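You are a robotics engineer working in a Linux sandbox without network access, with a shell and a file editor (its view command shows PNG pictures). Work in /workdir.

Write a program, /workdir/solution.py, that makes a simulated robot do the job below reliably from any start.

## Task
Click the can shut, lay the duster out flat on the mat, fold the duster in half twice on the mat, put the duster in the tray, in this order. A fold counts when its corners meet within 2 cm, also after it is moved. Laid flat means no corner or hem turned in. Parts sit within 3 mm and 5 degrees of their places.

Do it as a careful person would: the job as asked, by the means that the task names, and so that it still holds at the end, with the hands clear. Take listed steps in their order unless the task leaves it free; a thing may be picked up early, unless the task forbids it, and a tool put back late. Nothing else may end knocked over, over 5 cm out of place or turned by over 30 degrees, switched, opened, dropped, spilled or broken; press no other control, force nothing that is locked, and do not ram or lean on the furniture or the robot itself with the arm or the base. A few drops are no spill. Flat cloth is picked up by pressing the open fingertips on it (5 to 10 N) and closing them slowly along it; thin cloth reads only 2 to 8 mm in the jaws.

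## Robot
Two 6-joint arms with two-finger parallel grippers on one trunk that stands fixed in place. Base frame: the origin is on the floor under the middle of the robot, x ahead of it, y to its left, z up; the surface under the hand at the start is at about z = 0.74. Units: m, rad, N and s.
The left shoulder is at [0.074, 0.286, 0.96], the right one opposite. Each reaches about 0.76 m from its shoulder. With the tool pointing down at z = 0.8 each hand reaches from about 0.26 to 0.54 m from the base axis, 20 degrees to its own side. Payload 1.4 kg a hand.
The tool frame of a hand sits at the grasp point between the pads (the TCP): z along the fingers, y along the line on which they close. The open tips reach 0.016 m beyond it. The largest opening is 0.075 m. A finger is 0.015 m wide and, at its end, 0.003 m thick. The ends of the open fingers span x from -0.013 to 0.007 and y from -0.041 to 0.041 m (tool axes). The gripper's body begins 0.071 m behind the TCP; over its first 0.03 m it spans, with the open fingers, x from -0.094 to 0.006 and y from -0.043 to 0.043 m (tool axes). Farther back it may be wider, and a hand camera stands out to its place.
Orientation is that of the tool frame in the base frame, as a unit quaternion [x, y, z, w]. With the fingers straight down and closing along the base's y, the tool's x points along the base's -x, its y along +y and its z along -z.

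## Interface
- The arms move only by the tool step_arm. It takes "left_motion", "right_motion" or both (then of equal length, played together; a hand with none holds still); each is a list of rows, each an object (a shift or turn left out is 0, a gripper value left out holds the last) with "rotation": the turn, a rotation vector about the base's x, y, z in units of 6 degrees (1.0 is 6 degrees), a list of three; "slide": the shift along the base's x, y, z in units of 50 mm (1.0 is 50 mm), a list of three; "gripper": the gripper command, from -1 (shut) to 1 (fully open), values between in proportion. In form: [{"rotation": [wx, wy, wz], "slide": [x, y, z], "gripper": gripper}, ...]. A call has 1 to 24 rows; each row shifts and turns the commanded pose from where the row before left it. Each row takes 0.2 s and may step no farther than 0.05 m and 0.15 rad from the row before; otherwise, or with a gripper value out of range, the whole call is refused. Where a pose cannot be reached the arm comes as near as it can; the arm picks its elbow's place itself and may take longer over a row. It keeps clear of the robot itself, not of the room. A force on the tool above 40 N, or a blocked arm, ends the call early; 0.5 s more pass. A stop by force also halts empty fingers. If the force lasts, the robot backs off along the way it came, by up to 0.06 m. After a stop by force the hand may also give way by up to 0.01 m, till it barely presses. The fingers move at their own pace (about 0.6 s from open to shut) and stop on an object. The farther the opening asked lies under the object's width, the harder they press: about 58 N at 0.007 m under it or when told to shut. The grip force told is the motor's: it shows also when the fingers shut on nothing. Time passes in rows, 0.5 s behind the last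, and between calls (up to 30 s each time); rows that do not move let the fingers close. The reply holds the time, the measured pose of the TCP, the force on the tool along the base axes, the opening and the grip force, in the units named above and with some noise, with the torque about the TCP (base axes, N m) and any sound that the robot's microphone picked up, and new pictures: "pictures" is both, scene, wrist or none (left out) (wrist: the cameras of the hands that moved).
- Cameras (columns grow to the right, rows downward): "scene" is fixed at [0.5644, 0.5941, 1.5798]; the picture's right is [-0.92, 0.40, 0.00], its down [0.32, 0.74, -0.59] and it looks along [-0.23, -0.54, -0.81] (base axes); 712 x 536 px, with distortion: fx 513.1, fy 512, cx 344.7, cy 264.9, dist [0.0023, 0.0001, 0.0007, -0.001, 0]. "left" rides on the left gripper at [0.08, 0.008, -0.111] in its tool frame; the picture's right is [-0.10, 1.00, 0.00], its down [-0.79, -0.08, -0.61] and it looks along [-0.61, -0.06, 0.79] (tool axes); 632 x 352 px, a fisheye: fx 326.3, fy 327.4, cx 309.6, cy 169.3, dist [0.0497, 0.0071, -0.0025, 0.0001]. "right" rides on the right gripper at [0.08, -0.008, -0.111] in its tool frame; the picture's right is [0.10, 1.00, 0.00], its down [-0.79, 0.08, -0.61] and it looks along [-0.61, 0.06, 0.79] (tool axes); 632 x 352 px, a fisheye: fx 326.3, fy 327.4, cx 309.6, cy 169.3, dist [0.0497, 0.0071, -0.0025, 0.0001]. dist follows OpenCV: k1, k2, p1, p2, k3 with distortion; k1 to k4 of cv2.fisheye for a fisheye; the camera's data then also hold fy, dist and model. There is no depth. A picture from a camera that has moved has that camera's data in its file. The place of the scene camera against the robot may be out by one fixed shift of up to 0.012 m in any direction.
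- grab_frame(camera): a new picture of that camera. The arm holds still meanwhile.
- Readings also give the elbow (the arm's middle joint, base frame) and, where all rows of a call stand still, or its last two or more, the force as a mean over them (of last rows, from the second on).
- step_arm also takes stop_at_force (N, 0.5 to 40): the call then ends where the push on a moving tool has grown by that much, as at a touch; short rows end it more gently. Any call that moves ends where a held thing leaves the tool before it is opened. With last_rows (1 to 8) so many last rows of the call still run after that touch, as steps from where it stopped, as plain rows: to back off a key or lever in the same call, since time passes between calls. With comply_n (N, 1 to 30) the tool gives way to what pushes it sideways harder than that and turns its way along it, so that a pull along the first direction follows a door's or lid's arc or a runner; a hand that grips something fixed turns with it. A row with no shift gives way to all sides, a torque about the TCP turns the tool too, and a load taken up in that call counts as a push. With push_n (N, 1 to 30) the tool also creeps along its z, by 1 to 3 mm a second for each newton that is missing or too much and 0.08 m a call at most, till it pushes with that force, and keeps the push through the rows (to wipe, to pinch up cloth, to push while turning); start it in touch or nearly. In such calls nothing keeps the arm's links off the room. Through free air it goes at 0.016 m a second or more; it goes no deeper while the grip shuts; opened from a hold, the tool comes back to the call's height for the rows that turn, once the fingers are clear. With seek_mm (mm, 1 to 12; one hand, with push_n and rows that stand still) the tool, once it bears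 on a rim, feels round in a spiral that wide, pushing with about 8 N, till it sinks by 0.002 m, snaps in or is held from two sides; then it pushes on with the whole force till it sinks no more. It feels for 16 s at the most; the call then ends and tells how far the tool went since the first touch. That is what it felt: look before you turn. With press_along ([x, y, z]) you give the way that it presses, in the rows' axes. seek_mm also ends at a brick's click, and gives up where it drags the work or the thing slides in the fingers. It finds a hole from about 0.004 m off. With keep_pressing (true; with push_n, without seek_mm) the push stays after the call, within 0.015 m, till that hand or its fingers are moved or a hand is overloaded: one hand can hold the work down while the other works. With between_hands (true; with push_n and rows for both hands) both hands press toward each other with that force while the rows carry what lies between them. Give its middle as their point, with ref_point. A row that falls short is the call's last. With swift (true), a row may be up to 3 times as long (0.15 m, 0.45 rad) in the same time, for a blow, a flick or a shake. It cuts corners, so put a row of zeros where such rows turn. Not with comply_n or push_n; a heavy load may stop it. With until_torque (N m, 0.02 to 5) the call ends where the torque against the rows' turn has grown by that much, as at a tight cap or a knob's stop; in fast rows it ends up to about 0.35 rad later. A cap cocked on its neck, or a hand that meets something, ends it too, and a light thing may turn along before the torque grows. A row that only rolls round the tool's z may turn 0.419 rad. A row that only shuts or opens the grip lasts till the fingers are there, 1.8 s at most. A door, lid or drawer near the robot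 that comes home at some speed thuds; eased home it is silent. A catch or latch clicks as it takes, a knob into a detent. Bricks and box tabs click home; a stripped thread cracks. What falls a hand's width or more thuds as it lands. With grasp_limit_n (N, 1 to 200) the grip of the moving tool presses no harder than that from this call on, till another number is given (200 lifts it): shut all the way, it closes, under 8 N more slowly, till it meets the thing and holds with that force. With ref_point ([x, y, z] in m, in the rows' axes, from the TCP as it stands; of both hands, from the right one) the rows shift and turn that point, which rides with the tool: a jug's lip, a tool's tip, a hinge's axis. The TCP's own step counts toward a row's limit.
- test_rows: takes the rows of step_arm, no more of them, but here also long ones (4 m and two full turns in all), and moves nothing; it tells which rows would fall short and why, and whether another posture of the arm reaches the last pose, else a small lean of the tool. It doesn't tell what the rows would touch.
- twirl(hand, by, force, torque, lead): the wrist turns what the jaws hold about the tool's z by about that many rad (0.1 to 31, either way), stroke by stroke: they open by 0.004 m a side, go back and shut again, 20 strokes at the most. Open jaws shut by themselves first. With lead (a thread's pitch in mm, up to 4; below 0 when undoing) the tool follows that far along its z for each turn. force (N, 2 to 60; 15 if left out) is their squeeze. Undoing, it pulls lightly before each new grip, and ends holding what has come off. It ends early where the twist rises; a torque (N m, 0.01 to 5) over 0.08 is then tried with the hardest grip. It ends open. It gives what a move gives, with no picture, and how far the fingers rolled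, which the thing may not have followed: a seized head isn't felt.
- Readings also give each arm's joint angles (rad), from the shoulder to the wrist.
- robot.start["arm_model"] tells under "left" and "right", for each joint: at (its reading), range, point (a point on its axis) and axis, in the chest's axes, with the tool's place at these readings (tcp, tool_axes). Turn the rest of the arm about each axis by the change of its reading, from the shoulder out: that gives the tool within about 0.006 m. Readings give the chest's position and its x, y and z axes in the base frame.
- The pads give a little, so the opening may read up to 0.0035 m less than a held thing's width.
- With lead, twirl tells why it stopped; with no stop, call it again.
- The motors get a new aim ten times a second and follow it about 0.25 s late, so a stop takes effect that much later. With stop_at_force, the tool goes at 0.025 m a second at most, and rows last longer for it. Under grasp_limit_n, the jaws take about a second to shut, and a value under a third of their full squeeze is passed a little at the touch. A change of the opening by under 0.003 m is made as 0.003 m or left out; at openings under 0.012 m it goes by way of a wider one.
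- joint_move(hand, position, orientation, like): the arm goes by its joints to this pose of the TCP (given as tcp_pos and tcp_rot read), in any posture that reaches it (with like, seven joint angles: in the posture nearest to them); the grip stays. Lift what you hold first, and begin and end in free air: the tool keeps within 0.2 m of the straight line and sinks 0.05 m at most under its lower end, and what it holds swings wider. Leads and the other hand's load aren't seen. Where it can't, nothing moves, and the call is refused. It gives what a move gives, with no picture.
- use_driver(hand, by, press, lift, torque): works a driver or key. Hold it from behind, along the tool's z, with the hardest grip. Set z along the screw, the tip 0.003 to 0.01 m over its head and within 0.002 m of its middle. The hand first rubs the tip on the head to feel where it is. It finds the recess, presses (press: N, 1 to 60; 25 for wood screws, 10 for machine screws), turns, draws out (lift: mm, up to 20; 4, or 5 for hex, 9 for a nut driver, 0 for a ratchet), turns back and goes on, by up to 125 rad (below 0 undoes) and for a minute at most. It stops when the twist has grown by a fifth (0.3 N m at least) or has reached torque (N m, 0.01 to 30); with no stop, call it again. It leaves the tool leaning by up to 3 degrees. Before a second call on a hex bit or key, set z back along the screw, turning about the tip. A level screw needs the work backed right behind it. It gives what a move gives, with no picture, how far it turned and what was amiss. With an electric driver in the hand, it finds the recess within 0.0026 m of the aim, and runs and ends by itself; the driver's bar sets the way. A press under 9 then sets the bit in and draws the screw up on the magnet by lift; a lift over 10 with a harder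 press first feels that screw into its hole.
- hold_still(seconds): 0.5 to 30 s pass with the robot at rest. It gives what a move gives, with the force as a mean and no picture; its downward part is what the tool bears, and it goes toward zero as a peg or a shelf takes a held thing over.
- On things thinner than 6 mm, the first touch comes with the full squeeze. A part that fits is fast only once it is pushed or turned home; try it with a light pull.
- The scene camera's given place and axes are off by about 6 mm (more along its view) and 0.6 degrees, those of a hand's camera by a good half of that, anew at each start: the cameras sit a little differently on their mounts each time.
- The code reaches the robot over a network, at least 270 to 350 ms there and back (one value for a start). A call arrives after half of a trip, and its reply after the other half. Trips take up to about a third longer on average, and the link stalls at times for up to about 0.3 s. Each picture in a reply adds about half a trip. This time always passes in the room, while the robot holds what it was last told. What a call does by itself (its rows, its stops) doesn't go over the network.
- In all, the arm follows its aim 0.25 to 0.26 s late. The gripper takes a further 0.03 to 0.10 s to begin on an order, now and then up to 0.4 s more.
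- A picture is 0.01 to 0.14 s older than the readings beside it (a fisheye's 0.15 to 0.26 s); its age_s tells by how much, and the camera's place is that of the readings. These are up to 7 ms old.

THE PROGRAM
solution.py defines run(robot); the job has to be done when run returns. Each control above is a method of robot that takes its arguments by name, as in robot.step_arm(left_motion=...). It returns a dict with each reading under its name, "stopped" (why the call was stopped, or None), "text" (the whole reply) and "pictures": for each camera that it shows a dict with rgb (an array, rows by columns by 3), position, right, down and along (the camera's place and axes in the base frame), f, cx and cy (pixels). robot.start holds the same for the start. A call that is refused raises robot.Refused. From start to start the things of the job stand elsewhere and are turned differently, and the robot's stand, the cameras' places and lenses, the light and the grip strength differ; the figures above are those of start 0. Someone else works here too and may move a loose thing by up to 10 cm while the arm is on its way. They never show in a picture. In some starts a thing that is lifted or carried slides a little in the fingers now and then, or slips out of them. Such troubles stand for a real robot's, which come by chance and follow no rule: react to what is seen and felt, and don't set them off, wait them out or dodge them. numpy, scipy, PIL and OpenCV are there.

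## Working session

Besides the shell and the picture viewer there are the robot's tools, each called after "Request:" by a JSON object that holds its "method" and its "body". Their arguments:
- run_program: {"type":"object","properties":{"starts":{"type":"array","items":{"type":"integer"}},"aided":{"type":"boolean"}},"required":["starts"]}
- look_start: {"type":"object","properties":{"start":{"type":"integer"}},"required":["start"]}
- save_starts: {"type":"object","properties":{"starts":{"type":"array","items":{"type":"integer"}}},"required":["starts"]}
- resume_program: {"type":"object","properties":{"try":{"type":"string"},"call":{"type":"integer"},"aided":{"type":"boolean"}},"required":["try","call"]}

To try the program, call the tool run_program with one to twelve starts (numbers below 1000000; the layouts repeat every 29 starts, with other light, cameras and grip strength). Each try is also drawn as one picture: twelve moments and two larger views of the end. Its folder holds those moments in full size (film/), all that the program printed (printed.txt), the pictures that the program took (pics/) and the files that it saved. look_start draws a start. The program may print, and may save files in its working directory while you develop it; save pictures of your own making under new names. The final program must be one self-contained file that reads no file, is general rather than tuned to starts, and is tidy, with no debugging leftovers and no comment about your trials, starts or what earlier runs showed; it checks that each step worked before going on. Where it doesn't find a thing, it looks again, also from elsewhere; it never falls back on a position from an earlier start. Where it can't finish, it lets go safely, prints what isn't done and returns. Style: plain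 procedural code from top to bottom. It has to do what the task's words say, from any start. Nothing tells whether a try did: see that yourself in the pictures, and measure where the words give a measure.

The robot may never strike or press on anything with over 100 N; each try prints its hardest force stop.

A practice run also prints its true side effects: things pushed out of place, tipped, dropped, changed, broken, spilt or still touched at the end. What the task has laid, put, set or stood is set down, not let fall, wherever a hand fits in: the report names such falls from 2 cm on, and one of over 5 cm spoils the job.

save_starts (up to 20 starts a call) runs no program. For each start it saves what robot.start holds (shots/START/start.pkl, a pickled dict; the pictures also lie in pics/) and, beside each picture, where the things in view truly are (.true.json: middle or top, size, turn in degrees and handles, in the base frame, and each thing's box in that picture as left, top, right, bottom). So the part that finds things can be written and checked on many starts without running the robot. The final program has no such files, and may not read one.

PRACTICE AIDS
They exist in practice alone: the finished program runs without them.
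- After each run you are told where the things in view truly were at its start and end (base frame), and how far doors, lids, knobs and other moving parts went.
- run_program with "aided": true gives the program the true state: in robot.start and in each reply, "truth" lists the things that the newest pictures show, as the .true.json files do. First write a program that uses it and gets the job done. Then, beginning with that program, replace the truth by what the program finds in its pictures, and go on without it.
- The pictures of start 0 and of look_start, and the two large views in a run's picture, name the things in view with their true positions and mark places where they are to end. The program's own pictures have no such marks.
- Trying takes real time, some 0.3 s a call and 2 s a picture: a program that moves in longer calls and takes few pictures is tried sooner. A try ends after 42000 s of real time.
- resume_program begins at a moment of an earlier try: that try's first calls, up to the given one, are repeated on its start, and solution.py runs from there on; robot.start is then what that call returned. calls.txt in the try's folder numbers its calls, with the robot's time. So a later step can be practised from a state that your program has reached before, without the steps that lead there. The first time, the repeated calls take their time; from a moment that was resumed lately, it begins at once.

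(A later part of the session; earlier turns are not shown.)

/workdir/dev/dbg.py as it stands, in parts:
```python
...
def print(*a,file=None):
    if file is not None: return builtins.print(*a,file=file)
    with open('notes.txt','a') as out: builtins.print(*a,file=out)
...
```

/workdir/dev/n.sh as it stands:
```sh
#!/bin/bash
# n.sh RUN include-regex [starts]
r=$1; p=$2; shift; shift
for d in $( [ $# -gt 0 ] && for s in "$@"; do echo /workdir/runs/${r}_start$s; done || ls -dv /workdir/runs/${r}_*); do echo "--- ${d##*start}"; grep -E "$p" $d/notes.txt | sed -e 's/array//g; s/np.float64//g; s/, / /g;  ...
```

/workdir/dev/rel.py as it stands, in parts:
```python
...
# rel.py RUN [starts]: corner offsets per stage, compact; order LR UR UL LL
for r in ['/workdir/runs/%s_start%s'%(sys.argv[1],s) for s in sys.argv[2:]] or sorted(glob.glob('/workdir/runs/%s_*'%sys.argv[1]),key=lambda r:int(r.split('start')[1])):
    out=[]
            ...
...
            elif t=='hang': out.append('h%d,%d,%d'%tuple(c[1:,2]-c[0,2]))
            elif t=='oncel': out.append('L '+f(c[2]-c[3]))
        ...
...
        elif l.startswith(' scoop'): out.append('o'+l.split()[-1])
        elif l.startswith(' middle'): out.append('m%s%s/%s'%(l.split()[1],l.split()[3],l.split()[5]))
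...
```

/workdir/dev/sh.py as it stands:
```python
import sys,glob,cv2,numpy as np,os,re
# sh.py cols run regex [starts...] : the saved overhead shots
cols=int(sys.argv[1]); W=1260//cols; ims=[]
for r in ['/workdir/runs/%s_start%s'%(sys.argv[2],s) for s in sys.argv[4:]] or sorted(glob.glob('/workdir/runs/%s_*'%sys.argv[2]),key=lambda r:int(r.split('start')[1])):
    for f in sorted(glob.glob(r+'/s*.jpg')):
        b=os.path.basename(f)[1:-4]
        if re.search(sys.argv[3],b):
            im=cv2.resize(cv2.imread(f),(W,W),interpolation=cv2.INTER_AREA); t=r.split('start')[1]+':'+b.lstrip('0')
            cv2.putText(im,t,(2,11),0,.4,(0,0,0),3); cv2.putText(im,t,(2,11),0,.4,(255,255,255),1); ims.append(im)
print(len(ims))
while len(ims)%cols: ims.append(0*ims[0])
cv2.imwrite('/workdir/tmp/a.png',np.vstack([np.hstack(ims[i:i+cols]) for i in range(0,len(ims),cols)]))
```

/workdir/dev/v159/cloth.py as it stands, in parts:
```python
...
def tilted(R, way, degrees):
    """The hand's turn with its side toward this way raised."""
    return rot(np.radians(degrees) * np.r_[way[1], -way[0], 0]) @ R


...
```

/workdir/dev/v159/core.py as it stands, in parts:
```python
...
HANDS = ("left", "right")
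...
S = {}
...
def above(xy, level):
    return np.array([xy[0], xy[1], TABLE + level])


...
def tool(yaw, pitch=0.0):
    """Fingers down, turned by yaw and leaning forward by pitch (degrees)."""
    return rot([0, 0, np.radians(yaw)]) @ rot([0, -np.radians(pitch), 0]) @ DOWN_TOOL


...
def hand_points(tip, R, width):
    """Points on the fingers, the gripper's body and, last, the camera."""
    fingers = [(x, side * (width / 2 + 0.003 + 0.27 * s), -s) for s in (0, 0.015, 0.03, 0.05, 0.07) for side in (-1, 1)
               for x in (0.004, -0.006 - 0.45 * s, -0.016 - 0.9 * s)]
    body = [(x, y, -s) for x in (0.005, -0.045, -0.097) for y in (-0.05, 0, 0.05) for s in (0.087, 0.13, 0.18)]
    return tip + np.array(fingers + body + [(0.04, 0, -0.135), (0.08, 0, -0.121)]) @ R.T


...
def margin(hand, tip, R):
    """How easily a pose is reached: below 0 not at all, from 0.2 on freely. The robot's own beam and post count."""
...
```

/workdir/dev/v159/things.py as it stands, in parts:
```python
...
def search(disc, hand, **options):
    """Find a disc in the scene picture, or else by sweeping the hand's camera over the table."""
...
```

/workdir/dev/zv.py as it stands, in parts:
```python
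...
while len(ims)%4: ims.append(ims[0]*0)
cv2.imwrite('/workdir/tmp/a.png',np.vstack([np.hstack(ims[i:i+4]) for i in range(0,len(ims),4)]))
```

```bash
cd /workdir/dev; sed -i "s/elif l.startswith(' scoop')/elif l.startswith(' faces'): out.append('F'+l[7:])\n        elif l.startswith(' scoop')/; s/elif t=='hang'/elif t=='onmat': out.append('mat R '+f(c[1]-c[0])+' L '+f(c[2]-c[3]))\n            elif t=='hang'/" rel.py; python3 rel.py 159
```

```text
--- 164 {'high': 0.05}|
  flat t=412|mr1/-1:6|ml5/-6:3|mat R -3,1,0 L -6,-1,7|L -3,0,8 g5|R -3,1,1 g2|Fo 2.2|sq[153,156]|twice 12/20 (-3,-1,2 -3,-12,7 -1,-5,20) g12|sq[152,156]|o3.2|scoop 12/20|rim 6/21|sq[149,153]|trayl 7/18 (0,-1,2 6,-4,9 4,3,18) g16|home 7/17|The job is done
--- 165 {'high': 0.075}|
  flat t=396|mr-2/0:2|ml4/-4:-7|mat R -19,9,4 L -5,7,3|L -5,5,3 g1|R -12,5,5 g18|FMISS o 0.0|FMISS o 0.0|Fo 8.8|sq[181,231]|
  flat False t=806|home 344/344|Not done: lay t
--- 166 {'high': 0.05}|
  flat t=287|mr0/-2:-3|ml2/1:3|mat R -8,4,-1 L -6,2,2|L -5,5,5 g2|R -7,4,-2 g5|FMISS o 0.0|FMISS o 0.0|Fo 2.5|sq[158,142]|twice 42/42 (-7,3,-1 -9,32,22 -5,42,7) g18|sq[158,142]|o3.8|scoop 42/42|rim 55/58|sq[153,162]|trayl 74/75 (-4,2,2 8,-23,8 -16,48,14) g6 e42|home 74/74|The job is done
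--- 167 {'high': 0.075}|
  flat t=607|mr-4/-7:-15|ml1/-0:3|mat R 0,5,2 L -9,0,3|L -5,4,16 g2|R 3,7,3 g15|Fo 3.6|sq[155,164]|twice 21/30 (-2,2,0 -13,-17,4 -4,-3,29) g23 e29|twice 22/22 (-3,1,0 -11,-20,2 -9,-10,18) g16 e4|sq[155,163]|o3.6|scoop 20/20|rim 14/22|sq[156,154]|trayl 17/21 (0,0,1 4,-17,7 1,-11,19) g15|home 17/21|The job is done
--- 168 {'high': 0.05}|
  flat t=718|mr-1/-3:-2|ml2/-5:1|mat R -14,1,-4 L -10,10,7|L -6,5,4 g3|R -4,1,-1 g2|Fo 1.6|sq[157,248]|home 214/214|Not done: fold 
--- 169 {'high': 0.075}|
  flat t=487|mr5/-9:-1|ml1/2:4|mat R -3,1,1 L -8,-3,1|L -9,-1,4 g4|R -2,1,2 g4|FMISS o 0.0|FMISS o 0.0|FMISS o 0.0|
  flat False t=923|home 370/370|Not done: lay t
--- 170 {'high': 0.05}|
  flat t=368|mr-2/-3:-1|ml1/-4:-3|mat R 0,12,15 L 0,1,3|L -1,1,8 g1 e14|R 2,7,14 g4|Fo 3.0|sq[156,152]|twice 15/25 (0,4,9 0,-10,11 12,-1,23) g14|sq[156,152]|o4.4|scoop 13/23|rim 23/23|sq[153,156]|trayl 13/23 (3,5,10 8,-6,9 13,3,19) g17|home 13/22|The job is done
--- 171 {'high': 0.075}|
  flat t=318|mr-3/1:-4|ml3/-3:-7|mat R -14,10,4 L -8,7,-3|L -6,5,-1 g0|R -9,6,4 g13|Fo 3.1|sq[155,153]|twice 19/19 (-7,5,2 -1,-14,2 -2,3,5) g22|twice 19/19 (-8,4,2 -1,-14,2 -6,2,4) g21 e12|sq[157,154]|o4.0|scoop 18/18|rim 31/34|sq[169,154]|trayl 30/30 (-1,3,4 29,-4,6 16,5,5) g29|
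  flat False t=1012|home 343/344|Not done: lay t
--- 172 {'high': 0.05}|
  flat t=495|mr-2/-4:-4|ml0/2:3|mat R -3,3,1 L -21,19,1|L -9,14,11 g1|R -1,3,1 g4|Fo 2.8|sq[152,165]|twice 39/39 (-1,2,1 5,-37,4 16,-29,17) g7|sq[152,165]|o3.8|scoop 38/38|rim 42/46|sq[164,159]|trayl 43/46 (1,0,2 26,-35,5 33,-27,19) g40|home 43/46|Not done: fold 
--- 173 {'high': 0.075}|
  flat t=427|mr-1/6:2|ml0/-4:-9|mat R -11,-3,5 L -5,-6,3|L -4,-2,4 g9|R -9,-2,5 g1|Fo 1.9|sq[170,215]|
  flat False t=822|home 379/379|Not done: lay t
--- 174 {'high': 0.05}|
  flat False t=746|home 392/392|Not done: lay t
--- 175 {'high': 0.075}|
  flat t=452|mr7/-1:10|ml2/-0:3|mat R -21,-3,1 L -4,-3,0|L -5,-1,0 g1|R -5,-1,1 g4|Fo 2.2|sq[152,154]|twice 9/14 (-6,-1,0 -2,-4,13 3,0,11) g13|sq[152,154]|o3.2|scoop 11/15|rim 10/15|sq[152,150]|trayl 9/15 (1,0,2 5,-2,14 9,4,11) g22|
  flat False t=703|home 10/15|Not done: lay t
```

```bash
cd /workdir/dev; cat > wg.py <<'E'
import sys,glob,re,cv2,numpy as np
# wg.py RUN regex nth cols [starts]: wrist pictures
ims=[]; cols=int(sys.argv[4]); W=1520//cols
for r in ['/workdir/runs/%s_start%s'%(sys.argv[1],s) for s in sys.argv[5:]] or sorted(glob.glob('/workdir/runs/%s_*'%sys.argv[1]),key=lambda r:int(r.split('start')[1])):
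    fs=[f for f in sorted(glob.glob(r+'/w*.jpg')) if re.search(sys.argv[2],f.split('/')[-1])]
    for f in eval('fs[%s]'%sys.argv[3]):
        im=cv2.resize(cv2.imread(f)[40:,100:530],(W,W*312//430),interpolation=cv2.INTER_AREA); cv2.putText(im,r.split('start')[1]+f.split('/')[-1][4:-4],(4,16),0,0.55,(0,0,255),2); ims.append(im)
while len(ims)%cols: ims.append(ims[0]*0)
cv2.imwrite('/workdir/tmp/a.png',np.vstack([np.hstack(ims[i:i+cols]) for i in range(0,len(ims),cols)]))
E
python3 wg.py 159 "end|astride" 1:3 6; ./n.sh 159 "released|^ end" | cut -c1-330
```

```text
--- 164
 ends [91 1 89 3]| ends [93 1 87 4]| ends [94 0 97 1]| ends [94 1 95 1]|#15 released 0.48 [[320 -52 1] [317 -51 2] [312 232 35] [315 232 27]]| end 1 [0.469 -0.047] [0.008 -0.002]| end 1 [0.318 -0.052] [0.006 -0.007]| end 1 [0.314 0.227] [0.002 -0.012]| end 1 [0.452 0.236] [-0.009 -0.003]|
--- 165
 ends [97 2 91 1]| ends [97 1 92 1]| ends [90 2 91 3]| ends [91 2 89 4]|#13 released 0.46 [[371 151 3] [359 156 8] [339 442 18] [344 437 15]]| end 0 [0.463 0.159] [0. 0.]| end 0 [0.314 0.159] [0. 0.]| end 1 [0.333 0.441] [0.018 -0.001]| end 1 [0.464 0.449] [0.001 0.006]| end 1 [0.334 0.443] [0.02 0. ]| end 1 [0.467 0.443] [0.004
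--- 166
 ends [95 1 93 1]| ends [94 0 92 1]| ends [92 1 90 2]| ends [91 1 91 2]|#12 released 0.48 [[335 113 4] [328 117 2] [318 394 14] [323 389 9]]| end 1 [0.481 0.121] [0.018 0.004]| end 1 [0.328 0.112] [0.014 -0.005]| end 1 [0.317 0.394] [0.002 -0.007]| end 0 [0.463 0.401] [0. 0.]| end 1 [0.318 0.39 ] [0.003 -0.011]| end 0 [0.463 0.4
--- 167
 ends [101 4 92 0]| ends [109 1 90 1]| ends [88 2 91 2]| ends [88 2 75 3]|#17 released 0.48 [[333 50 1] [336 57 4] [309 334 41] [314 330 25]]| end 1 [0.479 0.058] [0.017 -0.001]| end 1 [0.33 0.05] [0.016 -0.009]| end 1 [0.318 0.331] [0.004 -0.012]| end 1 [0.446 0.34 ] [-0.017 -0.003]|
--- 168
 ends [93 1 94 1]| ends [97 1 94 1]| ends [92 0 87 5]| ends [92 1 85 8]|#20 released 0.48 [[334 44 5] [330 45 4] [312 335 39] [317 330 35]]| end 1 [0.482 0.056] [0.026 0.002]| end 1 [0.332 0.043] [0.025 -0.01 ]| end 1 [0.314 0.333] [0.007 -0.005]| end 0 [0.455 0.338] [0. 0.]|
--- 169
 ends [96 1 87 2]| ends [98 1 84 3]| ends [95 1 91 3]| ends [95 1 90 3]|#16 released 0.45 [[335 169 1] [333 170 3] [346 445 12] [355 446 8]]| end 1 [0.484 0.174] [0.024 0.009]| end 1 [0.334 0.167] [0.023 0.003]| end 1 [0.338 0.442] [0.027 -0.007]| end 1 [0.491 0.443] [0.031 -0.006]| end 1 [0.338 0.441] [0.027 -0.007]| end 1 [0.4
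--- 170
 ends [100 6 86 3]| ends [105 2 87 2]| ends [93 2 91 1]| ends [94 0 89 2]|#14 released 0.48 [[328 47 1] [330 54 15] [313 336 30] [314 335 22]]| end 1 [0.479 0.056] [0.021 0.001]| end 1 [0.326 0.046] [0.017 -0.009]| end 1 [0.312 0.334] [0.003 -0.006]| end 0 [0.458 0.339] [0. 0.]|
--- 171
 ends [96 2 87 2]| ends [97 2 89 2]| ends [90 1 92 3]| ends [89 1 91 4]|#14 released 0.49 [[343 149 3] [334 155 7] [325 441 28] [331 436 29]]| end 1 [0.488 0.16 ] [0.022 0.002]| end 1 [0.336 0.149] [0.019 -0.008]| end 1 [0.324 0.438] [0.006 -0.004]| end 0 [0.466 0.441] [0. 0.]|
--- 172
 ends [98 1 91 1]| ends [99 1 90 2]| ends [89 2 95 3]| ends [86 2 95 4]|#15 released 0.50 [[321 -1 1] [320 2 2] [319 286 21] [328 271 10]]| end 1 [0.468 0.001] [0.005 -0.003]| end 1 [0.32 -0.001] [0.006 -0.005]| end 1 [0.318 0.281] [0.004 -0.007]| end 1 [0.451 0.282] [-0.012 -0.006]|
--- 173
 ends [84 3 89 3]| ends [88 2 87 5]| ends [91 2 88 2]| ends [91 3 89 1]|#15 released 0.48 [[315 -38 1] [306 -40 6] [319 236 9] [323 238 5]]| end 1 [0.462 -0.046] [0.003 0.002]| end 1 [0.309 -0.04 ] [-0.002 0.008]| end 1 [0.313 0.236] [0.002 0.001]| end 1 [0.446 0.232] [-0.013 -0.004]|
--- 174

--- 175
 ends [96 1 95 4]| ends [98 1 95 6]| ends [90 1 88 1]| ends [89 1 86 2]|#16 released 0.50 [[327 -1 1] [322 -2 2] [317 285 28] [322 286 28]]| end 1 [0.474 -0.002] [0.008 -0.004]| end 1 [0.322 -0.002] [0.004 -0.004]| end 1 [0.318 0.284] [-0.001 -0.002]| end 1 [0.451 0.281] [-0.016 -0.005]|
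```

View /workdir/tmp/a.png

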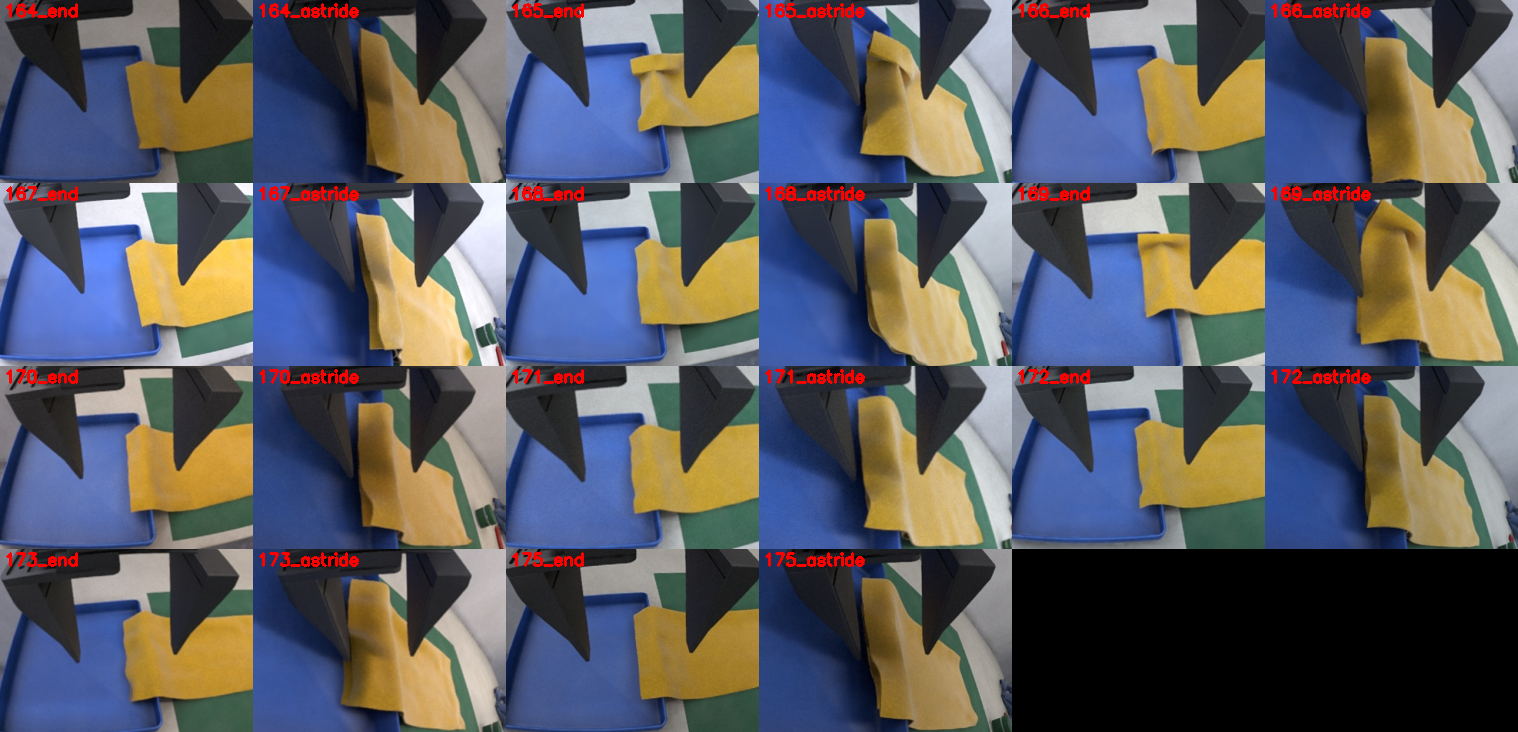

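```bash
cd /workdir/dev; python3 wg.py 159 "coming" 0:1 4; ./n.sh 159 "released|coming" | cut -c1-330; for s in 167 171 172; do grep "take_faces" ../runs/159_start$s/log.txt | cut -c1-120; done
```

```text
--- 164
#15 released 0.48 [[320 -52 1] [317 -51 2] [312 232 35] [315 232 27]]|#22 coming 0.25 [[319 -53 1] [316 -55 2] [323 -64 18] [342 -21 35]]|
--- 165
#13 released 0.46 [[371 151 3] [359 156 8] [339 442 18] [344 437 15]]|#24 coming 0.34 [[371 151 3] [359 155 10] [333 184 44] [329 373 1]]|
--- 166
#12 released 0.48 [[335 113 4] [328 117 2] [318 394 14] [323 389 9]]|#23 coming 0.23 [[337 112 5] [329 115 4] [333 161 19] [340 162 9]]|
--- 167
#17 released 0.48 [[333 50 1] [336 57 4] [309 334 41] [314 330 25]]|#24 coming 0.25 [[335 45 1] [333 46 2] [330 38 32] [359 89 34]]|
--- 168
#20 released 0.48 [[334 44 5] [330 45 4] [312 335 39] [317 330 35]]|#27 coming 0.33 [[333 42 1] [331 38 2] [330 38 15] [307 248 11]]|
--- 169
#16 released 0.45 [[335 169 1] [333 170 3] [346 445 12] [355 446 8]]|
--- 170
#14 released 0.48 [[328 47 1] [330 54 15] [313 336 30] [314 335 22]]|#21 coming 0.25 [[328 47 1] [329 53 14] [336 39 22] [352 75 33]]|
--- 171
#14 released 0.49 [[343 149 3] [334 155 7] [325 441 28] [331 436 29]]|#21 coming 0.25 [[343 147 4] [336 153 8] [349 149 35] [352 157 27]]|
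--- 172
#15 released 0.50 [[321 -1 1] [320 2 2] [319 286 21] [328 271 10]]|#22 coming 0.24 [[320 -4 1] [319 -2 2] [327 -5 35] [336 30 16]]|
--- 173
#15 released 0.48 [[315 -38 1] [306 -40 6] [319 236 9] [323 238 5]]|#22 coming 0.31 [[313 -43 1] [305 -47 8] [337 -14 9] [293 141 8]]|
--- 174

--- 175
#16 released 0.50 [[327 -1 1] [322 -2 2] [317 285 28] [322 286 28]]|#23 coming 0.26 [[327 -2 1] [321 -4 1] [327 -6 17] [332 -3 16]]|
730 travel<take_faces l [357 344  57] d[ 5 -2  0] y3 p-0 r-50.1 f[-1  0  0] o48.0  
732 take_faces<fold_again l [356 343  37] d[ 6 -2 -2] y3 p-0 r-50.1 f[ 0 -1  1] o48.0  
733 settle<take_faces l [362 341  31] d[ 6 -1 -1] y4 p-0 r-49.8 f[-1  0  0] o48.0  
735 take_faces<fold_again l [363 318  29] d[ 7 -1  1] y5 p-1 r-50.1 f[ 2  3 -2] o48.0  
736 settle<take_faces l [363 318  31] d[8 0 2] y4 p-0 r-50.1 f[ 1  2 -2] o48.0  
737 settle<take_faces l [363 320  32] d[8 0 2] y4 p0 r-50.0 f[ 1  2 -2] o48.0  
745 shut<take_faces l [364 319  33] d[7 0 1] y3 p0 r-50.3 f[1 2 0] o3.6  
432 travel<take_faces l [367 445  56] d[2 1 1] y1 p0 r-47.0 f[-3 -3  1] o48.0  
433 take_faces<fold_again l [369 446  37] d[ 0  0 -2] y1 p1 r-46.8 f[-2 -1  1] o48.0  
434 settle<take_faces l [367 445  29] d[2 1 0] y1 p-0 r-47.4 f[-3 -3  1] o48.0  
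436 settle<take_faces l [372 447  32] d[-1  0  0] y1 p0 r-46.9 f[ 0  0 -1] o48.0  
437 settle<take_faces l [364 443  31] d[3 3 1] y3 p-1 r-47.8 f[ 2  1 -1] o48.0  
439 take_faces<fold_again l [365 421  30] d[3 3 2] y2 p-1 r-47.6 f[ 2  3 -2] o48.0  
440 settle<take_faces l [370 424  32] d[3 3 2] y2 p-0 r-46.9 f[ 0  0 -1] o48.0  
447 shut<take_faces l [371 424  33] d[2 3 1] y1 p0 r-46.9 f[0 1 0] o3.1  
612 travel<take_faces l [359 289  57] d[ 4 -1  0] y1 p-1 r-49.6 f[0 0 1] o47.8  
614 take_faces<fold_again l [361 290  36] d[ 3 -1 -1] y0 p-0 r-49.6 f[0 0 1] o47.8  
615 settle<take_faces l [365 289  30] d[ 1 -1  1] y0 p0 r-50.1 f[-1 -1  0] o47.8  
617 take_faces<fold_again l [362 266  30] d[ 5 -1  2] y1 p-1 r-50.0 f[ 3  3 -2] o47.8  
618 settle<take_faces l [365 266  34] d[3 0 0] y0 p0 r-50.1 f[ 3  2 -2] o47.8  
619 settle<take_faces l [364 266  32] d[3 0 0] y-1 p1 r-50.1 f[ 0 -1 -1] o47.8  
627 shut<take_faces l [364 266  32] d[2 0 0] y-1 p1 r-50.1 f[0 1 0] o2.8  
```

View /workdir/tmp/a.png

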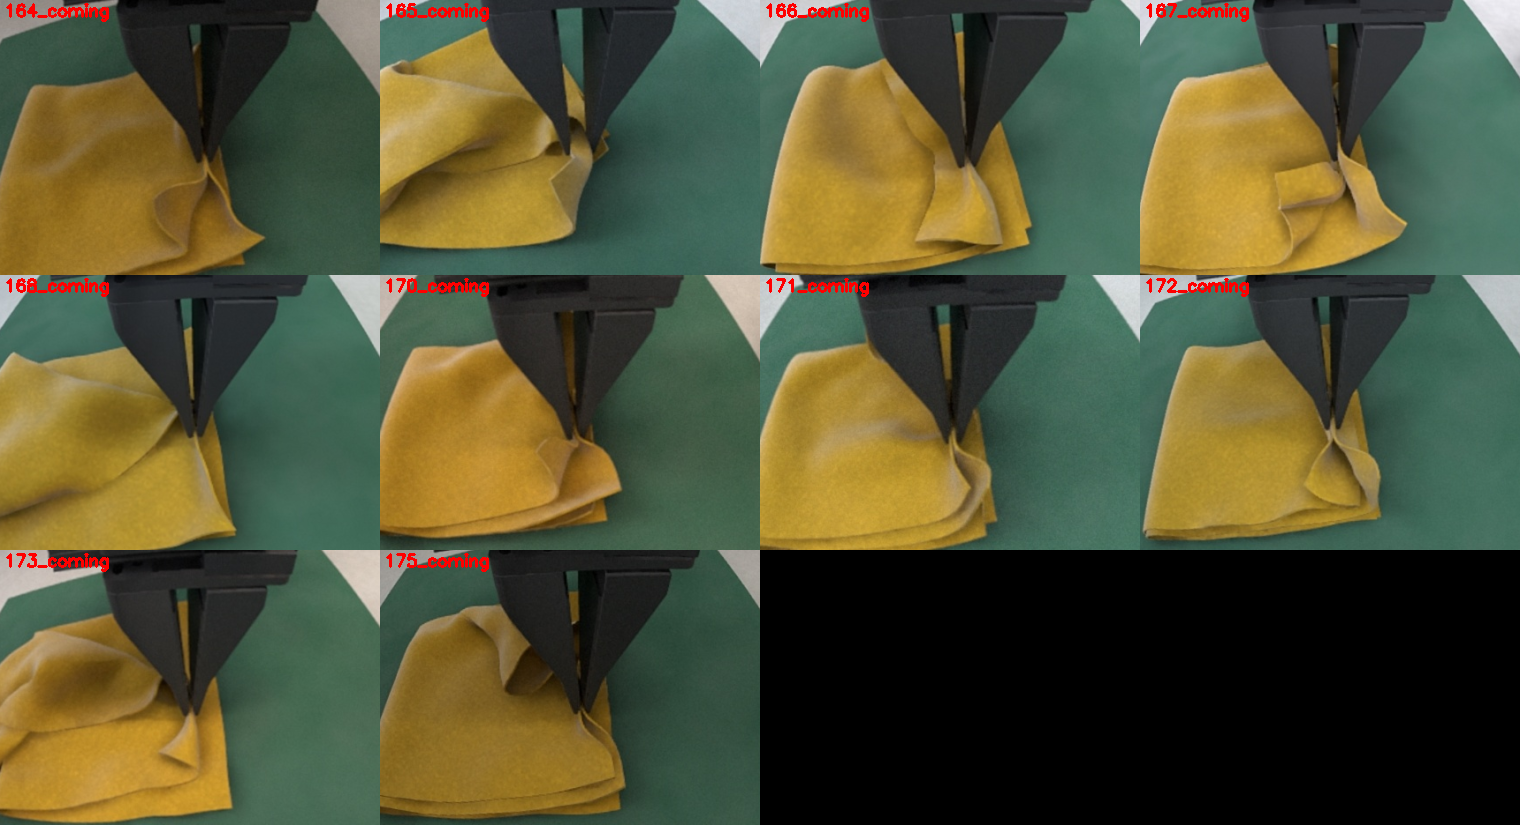

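```bash
cd /workdir/dev; cat > t.py <<'E'
exec(open('core.py').read()); exec(open('cloth.py').read())
S.update(tip={h:np.zeros(3) for h in HANDS},error={"left":np.zeros(24),"right":np.zeros(24)})
way=np.array([0,-1.])
for pitch in (0,15,25,35):
  for my in (0.005,0.055,0.105,0.205):
    wall=my+0.174+0.035
    P=hand_points(above((0.35,wall+0.005),0.022),tilted(tool(0,pitch),way,50),0.045); Q=hand_points(above((0.35,wall-0.245),0.012),tilted(tool(0,pitch),way,-40),0.0)
    print(pitch,my,"grip",["%.2f"%margin("left",above((0.35,wall+d),z),tilted(tool(0,pitch),way,50)) for d,z in((0,0.025),(0.03,0.06))],
      "lay",["%.2f"%margin("left",above((0.355,wall-0.245),0.012),tilted(tool(0,pitch),way,l)) for l in (0,-10,-20,-30,-40,-50)],"cam",(P[-1]-[0,0,.74]).round(3),(Q[-1]-[0,0,.74]).round(3))
E
python3 t.py
```

```text
0 0.005 grip ['0.68', '0.70'] lay ['0.46', '0.21', '-0.13', '-0.30', '-0.55', '-0.78'] cam [0.27  0.312 0.1  ] [ 0.27  -0.109  0.105]
0 0.055 grip ['0.71', '0.51'] lay ['0.71', '0.50', '0.24', '-0.15', '-0.35', '-0.48'] cam [0.27  0.362 0.1  ] [ 0.27  -0.059  0.105]
0 0.105 grip ['0.53', '0.33'] lay ['0.80', '0.62', '0.42', '0.19', '-0.12', '-0.45'] cam [0.27  0.412 0.1  ] [ 0.27  -0.009  0.105]
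0 0.205 grip ['0.17', '-0.03'] lay ['0.92', '0.81', '0.68', '0.52', '0.33', '0.11'] cam [0.27  0.512 0.1  ] [0.27  0.091 0.105]
15 0.005 grip ['0.65', '0.64'] lay ['0.83', '0.55', '0.27', '-0.14', '-0.29', '-0.55'] cam [0.241 0.293 0.084] [ 0.241 -0.093  0.086]
15 0.055 grip ['0.64', '0.64'] lay ['1.03', '0.81', '0.57', '0.30', '-0.07', '-0.38'] cam [0.241 0.343 0.084] [ 0.241 -0.043  0.086]
15 0.105 grip ['0.65', '0.67'] lay ['1.12', '0.94', '0.74', '0.51', '0.25', '-0.07'] cam [0.241 0.393 0.084] [0.241 0.007 0.086]
15 0.205 grip ['0.48', '0.27'] lay ['0.86', '0.95', '1.01', '0.85', '0.66', '0.43'] cam [0.241 0.493 0.084] [0.241 0.107 0.086]
25 0.005 grip ['0.51', '0.59'] lay ['0.95', '0.77', '0.48', '0.19', '-0.20', '-0.37'] cam [0.226 0.277 0.071] [ 0.226 -0.08   0.07 ]
25 0.055 grip ['0.60', '0.59'] lay ['0.95', '0.95', '0.78', '0.52', '0.21', '-0.31'] cam [0.226 0.327 0.071] [ 0.226 -0.03   0.07 ]
25 0.105 grip ['0.59', '0.59'] lay ['0.95', '0.95', '0.95', '0.72', '0.47', '0.18'] cam [0.226 0.377 0.071] [0.226 0.02  0.07 ]
25 0.205 grip ['0.63', '0.48'] lay ['0.67', '0.77', '0.89', '0.87', '0.74', '0.63'] cam [0.226 0.477 0.071] [0.226 0.12  0.07 ]
35 0.005 grip ['0.32', '0.38'] lay ['0.77', '0.77', '0.69', '0.40', '0.11', '-0.27'] cam [0.215 0.26  0.056] [ 0.215 -0.065  0.053]
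35 0.055 grip ['0.43', '0.53'] lay ['0.77', '0.77', '0.77', '0.74', '0.45', '0.12'] cam [0.215 0.31  0.056] [ 0.215 -0.015  0.053]
35 0.105 grip ['0.54', '0.52'] lay ['0.77', '0.77', '0.77', '0.75', '0.66', '0.41'] cam [0.215 0.36  0.056] [0.215 0.035 0.053]
35 0.205 grip ['0.53', '0.54'] lay ['0.50', '0.60', '0.71', '0.77', '0.64', '0.53'] cam [0.215 0.46  0.056] [0.215 0.135 0.053]
```

```bash
cd /workdir/dev; for s in 165 169; do grep -E "lay_strip|fold_once<|release<fold" ../runs/159_start$s/log.txt | cut -c1-330; done; ./n.sh 159 "onmat" 165 169 171;  python3 sh.py 6 159 "onmat|released" 165 169 171 173 166 167; grep -h STOP ../runs/159_start{165,174}/log.txt | grep -v "held thing\|as was as\|sank" | cut -c1-260
```

```text
450 sweep<lay_strip l [258 344 202] d[ 6 -2 -2] y-91 p1 r-0.5 f[ 2 -1  1] o2.3 r [267  64 202] d[-4  0 -2] y90 p8 r-3.9 f[2 5 1] o2.2  
453 sweep<lay_strip l [432 346  17] d[ 6 -4 -1] y-91 p1 r-0.6 f[-3  0  1] o2.3 r [443  59  18] d[-5  5 -2] y89 p9 r-8.7 f[-4 -4  1] o2.2  
455 lay_strip<fold_once l [440 344  10] d[ 4 -3 -2] y-91 p1 r-0.4 f[-4 -1  1] o2.3 r [448  63   9] d[-4  2 -1] y89 p11 r-10.7 f[ 5  4 -1] o2.2  
457 settle<lay_strip l [442 342   8] d[ 5 -4 -3] y-90 p-0 r-0.4 f[-3  2  1] o2.3 r [445  65   9] d[-6  2 -2] y89 p11 r-11.0 f[-2 -3  0] o2.2  
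458 settle<lay_strip l [443 342   8] d[ 5 -5 -2] y-90 p-0 r-0.0 f[-2  1  2] o2.3 r [445  66  11] d[-7  1 -5] y89 p11 r-11.0 f[-5 -4  1] o2.2  
464 sweep<lay_strip l [257 443 200] d[ 7 -3  0] y-101 p-25 r36.3 f[ 0 -2  2] o2.3 r [269 161 202] d[-5  1 -2] y88 p22 r-8.9 f[ 0 -2 -1] o2.2  
469 sweep<lay_strip l [432 445  39] d[ 6 -5 -1] y-91 p0 r-0.1 f[-4 -1  0] o2.3 r [441 157  36] d[-2  5  2] y86 p23 r-17.9 f[-2 -1  1] o2.2  
471 lay_strip<fold_once l [440 440  31] d[ 4 -4 -1] y-91 p1 r-0.5 f[-3 -1  1] o2.3 r [448 165  12] d[-4  1 -4] y86 p23 r-18.5 f[-4 -6  1] o2.2  
472 settle<lay_strip l [444 436  31] d[ 3 -4 -2] y-90 p-0 r0.3 f[-4  1  1] o2.3 r [446 165  12] d[-6  1 -9] y86 p23 r-18.5 f[-3 -4  1] o2.2  
473 settle<lay_strip l [442 437  31] d[ 5 -5 -3] y-90 p0 r-0.3 f[-4 -1  0] o2.3 r [446 165  12] d[ -9   1 -12] y86 p23 r-19.0 f[-1 -1  2] o2.2  
475 fold_once<fold_once l [441 437  30] d[ 6 -5 -2] y-90 p-0 r-0.4 f[-3 -1  1] o16.4 r [445 164   7] d[-8  2 -8] y86 p22 r-18.9 f[-2 -2  1] o16.2  
477 fold_once<fold_once l [480 437  29] d[ 5 -5 -1] y-90 p0 r-0.4 f[-4  0  0] o16.4 r [482 166  10] d[ -6   0 -10] y84 p28 r-23.0 f[2 3 0] o16.2  
478 release<fold_once l [479 436  29] d[ 5 -5 -1] y-90 p0 r-0.6 f[-6 -1  1] o16.4 r [482 166  10] d[ -7   0 -11] y84 p28 r-23.1 f[ 3  4 -1] o16.2  
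480 release<fold_once l [481 435  86] d[ 3 -3  2] y-90 p-0 r-0.2 f[ 0  0 -1] o16.4 r [458 138  48] d[-7  2 -1] y84 p27 r-22.9 f[3 5 0] o16.2  
543 sweep<lay_strip l [262 335 202] d[-1  2 -2] y-90 p0 r-0.4 f[ 2 -1  1] o2.3 r [260  76 191] d[ 1 -1  9] y89 p5 r-3.7 f[2 3 1] o1.6  
547 sweep<lay_strip l [435 334  16] d[1 2 0] y-90 p0 r-0.6 f[-4  0  1] o2.3 r [436  73  10] d[0 1 6] y89 p7 r-8.8 f[-3 -4  1] o1.6  
549 lay_strip<fold_once l [441 334   9] d[-1  2 -1] y-90 p0 r-0.4 f[-4  0  2] o2.3 r [440  77   4] d[ 1 -1  4] y89 p8 r-9.0 f[-5 -5  2] o1.6  
550 settle<lay_strip l [442 335   7] d[-1  2 -1] y-90 p0 r0.2 f[1 0 2] o2.3 r [439  76   5] d[ 2 -2  7] y89 p9 r-8.8 f[3 4 0] o1.6  
551 settle<lay_strip l [441 336   7] d[-2  2  0] y-90 p0 r0.1 f[ 3 -2  1] o2.3 r [441  76  10] d[ 1 -2  5] y89 p9 r-8.8 f[-4 -3  0] o1.6  
558 sweep<lay_strip l [261 436 202] d[-1  2 -2] y-100 p-24 r34.7 f[ 0 -2  2] o2.3 r [260 177 193] d[ 1 -1  7] y88 p21 r-9.2 f[-1 -4 -1] o1.6  
562 sweep<lay_strip l [439 439  41] d[-4 -1 -3] y-90 p-3 r7.7 f[-3  0  1] o2.3 r [435 174  27] d[ 1  2 11] y85 p24 r-18.8 f[0 1 1] o1.6  
564 lay_strip<fold_once l [443 435  32] d[-3 -1 -2] y-90 p-0 r0.4 f[-4  0  0] o2.3 r [441 181   5] d[-1 -2  3] y85 p24 r-19.7 f[-4 -4  3] o1.6  
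565 settle<lay_strip l [441 433  30] d[-3  0 -2] y-90 p0 r-0.0 f[1 0 2] o2.3 r [440 180   7] d[ 0 -3  5] y85 p25 r-19.6 f[ 4  5 -1] o1.6  
566 settle<lay_strip l [442 434  30] d[-4  0 -2] y-90 p-0 r0.1 f[-1  0  1] o2.3 r [440 180   7] d[ 0 -4  6] y85 p25 r-19.6 f[4 6 0] o1.6  
568 fold_once<fold_once l [441 434  28] d[-3  0 -1] y-90 p-0 r-0.2 f[0 0 2] o16.4 r [440 181   6] d[ 0 -4  6] y85 p25 r-19.7 f[0 0 1] o15.6  
570 fold_once<fold_once l [476 434  30] d[ 0  0 -2] y-90 p0 r-0.6 f[-5  0  0] o16.4 r [478 180   7] d[ 1 -3  5] y84 p28 r-22.2 f[-2 -2  1] o15.6  
572 release<fold_once l [475 434  30] d[ 0  0 -2] y-90 p0 r-0.6 f[-4  0  0] o16.4 r [478 181   8] d[ 0 -4  5] y84 p28 r-22.4 f[-2 -3  1] o15.6  
574 release<fold_once l [478 433  87] d[-2  0  1] y-90 p-0 r-0.4 f[-1  0 -2] o16.4 r [455 147  50] d[ 1  0 10] y84 p28 r-22.0 f[ 3  4 -1] o15.6  
--- 165
#12 onmat 0.49 [[339 48 3] [320 57 7] [315 352 4] [320 345 1]]|
--- 169
#15 onmat 0.49 [[312 47 1] [309 48 2] [307 342 5] [315 345 4]]|
--- 171
#13 onmat 0.48 [[336 50 3] [322 60 7] [324 354 1] [332 347 4]]|
12
822 slide_tray<move_tray l [393 414  12] d[0 0 0] y0 p-0 r-0.4 f[2 1 1] o3.8 STOP stopped in row 1 (left hand): the force on the tool passed its limit at 40 N (the readings are from after the   stops so far: 1, the hardest at 40 N
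351 shut<take_tip l [284 320   8] d[0 0 0] y-92 p21 r3.1 f[0 1 4] o4.1 STOP stopped in row 3 (left hand): the force on the tool passed its limit at 40 N (the readings are from after the   stops so far: 1, the hardest at 40 N
```

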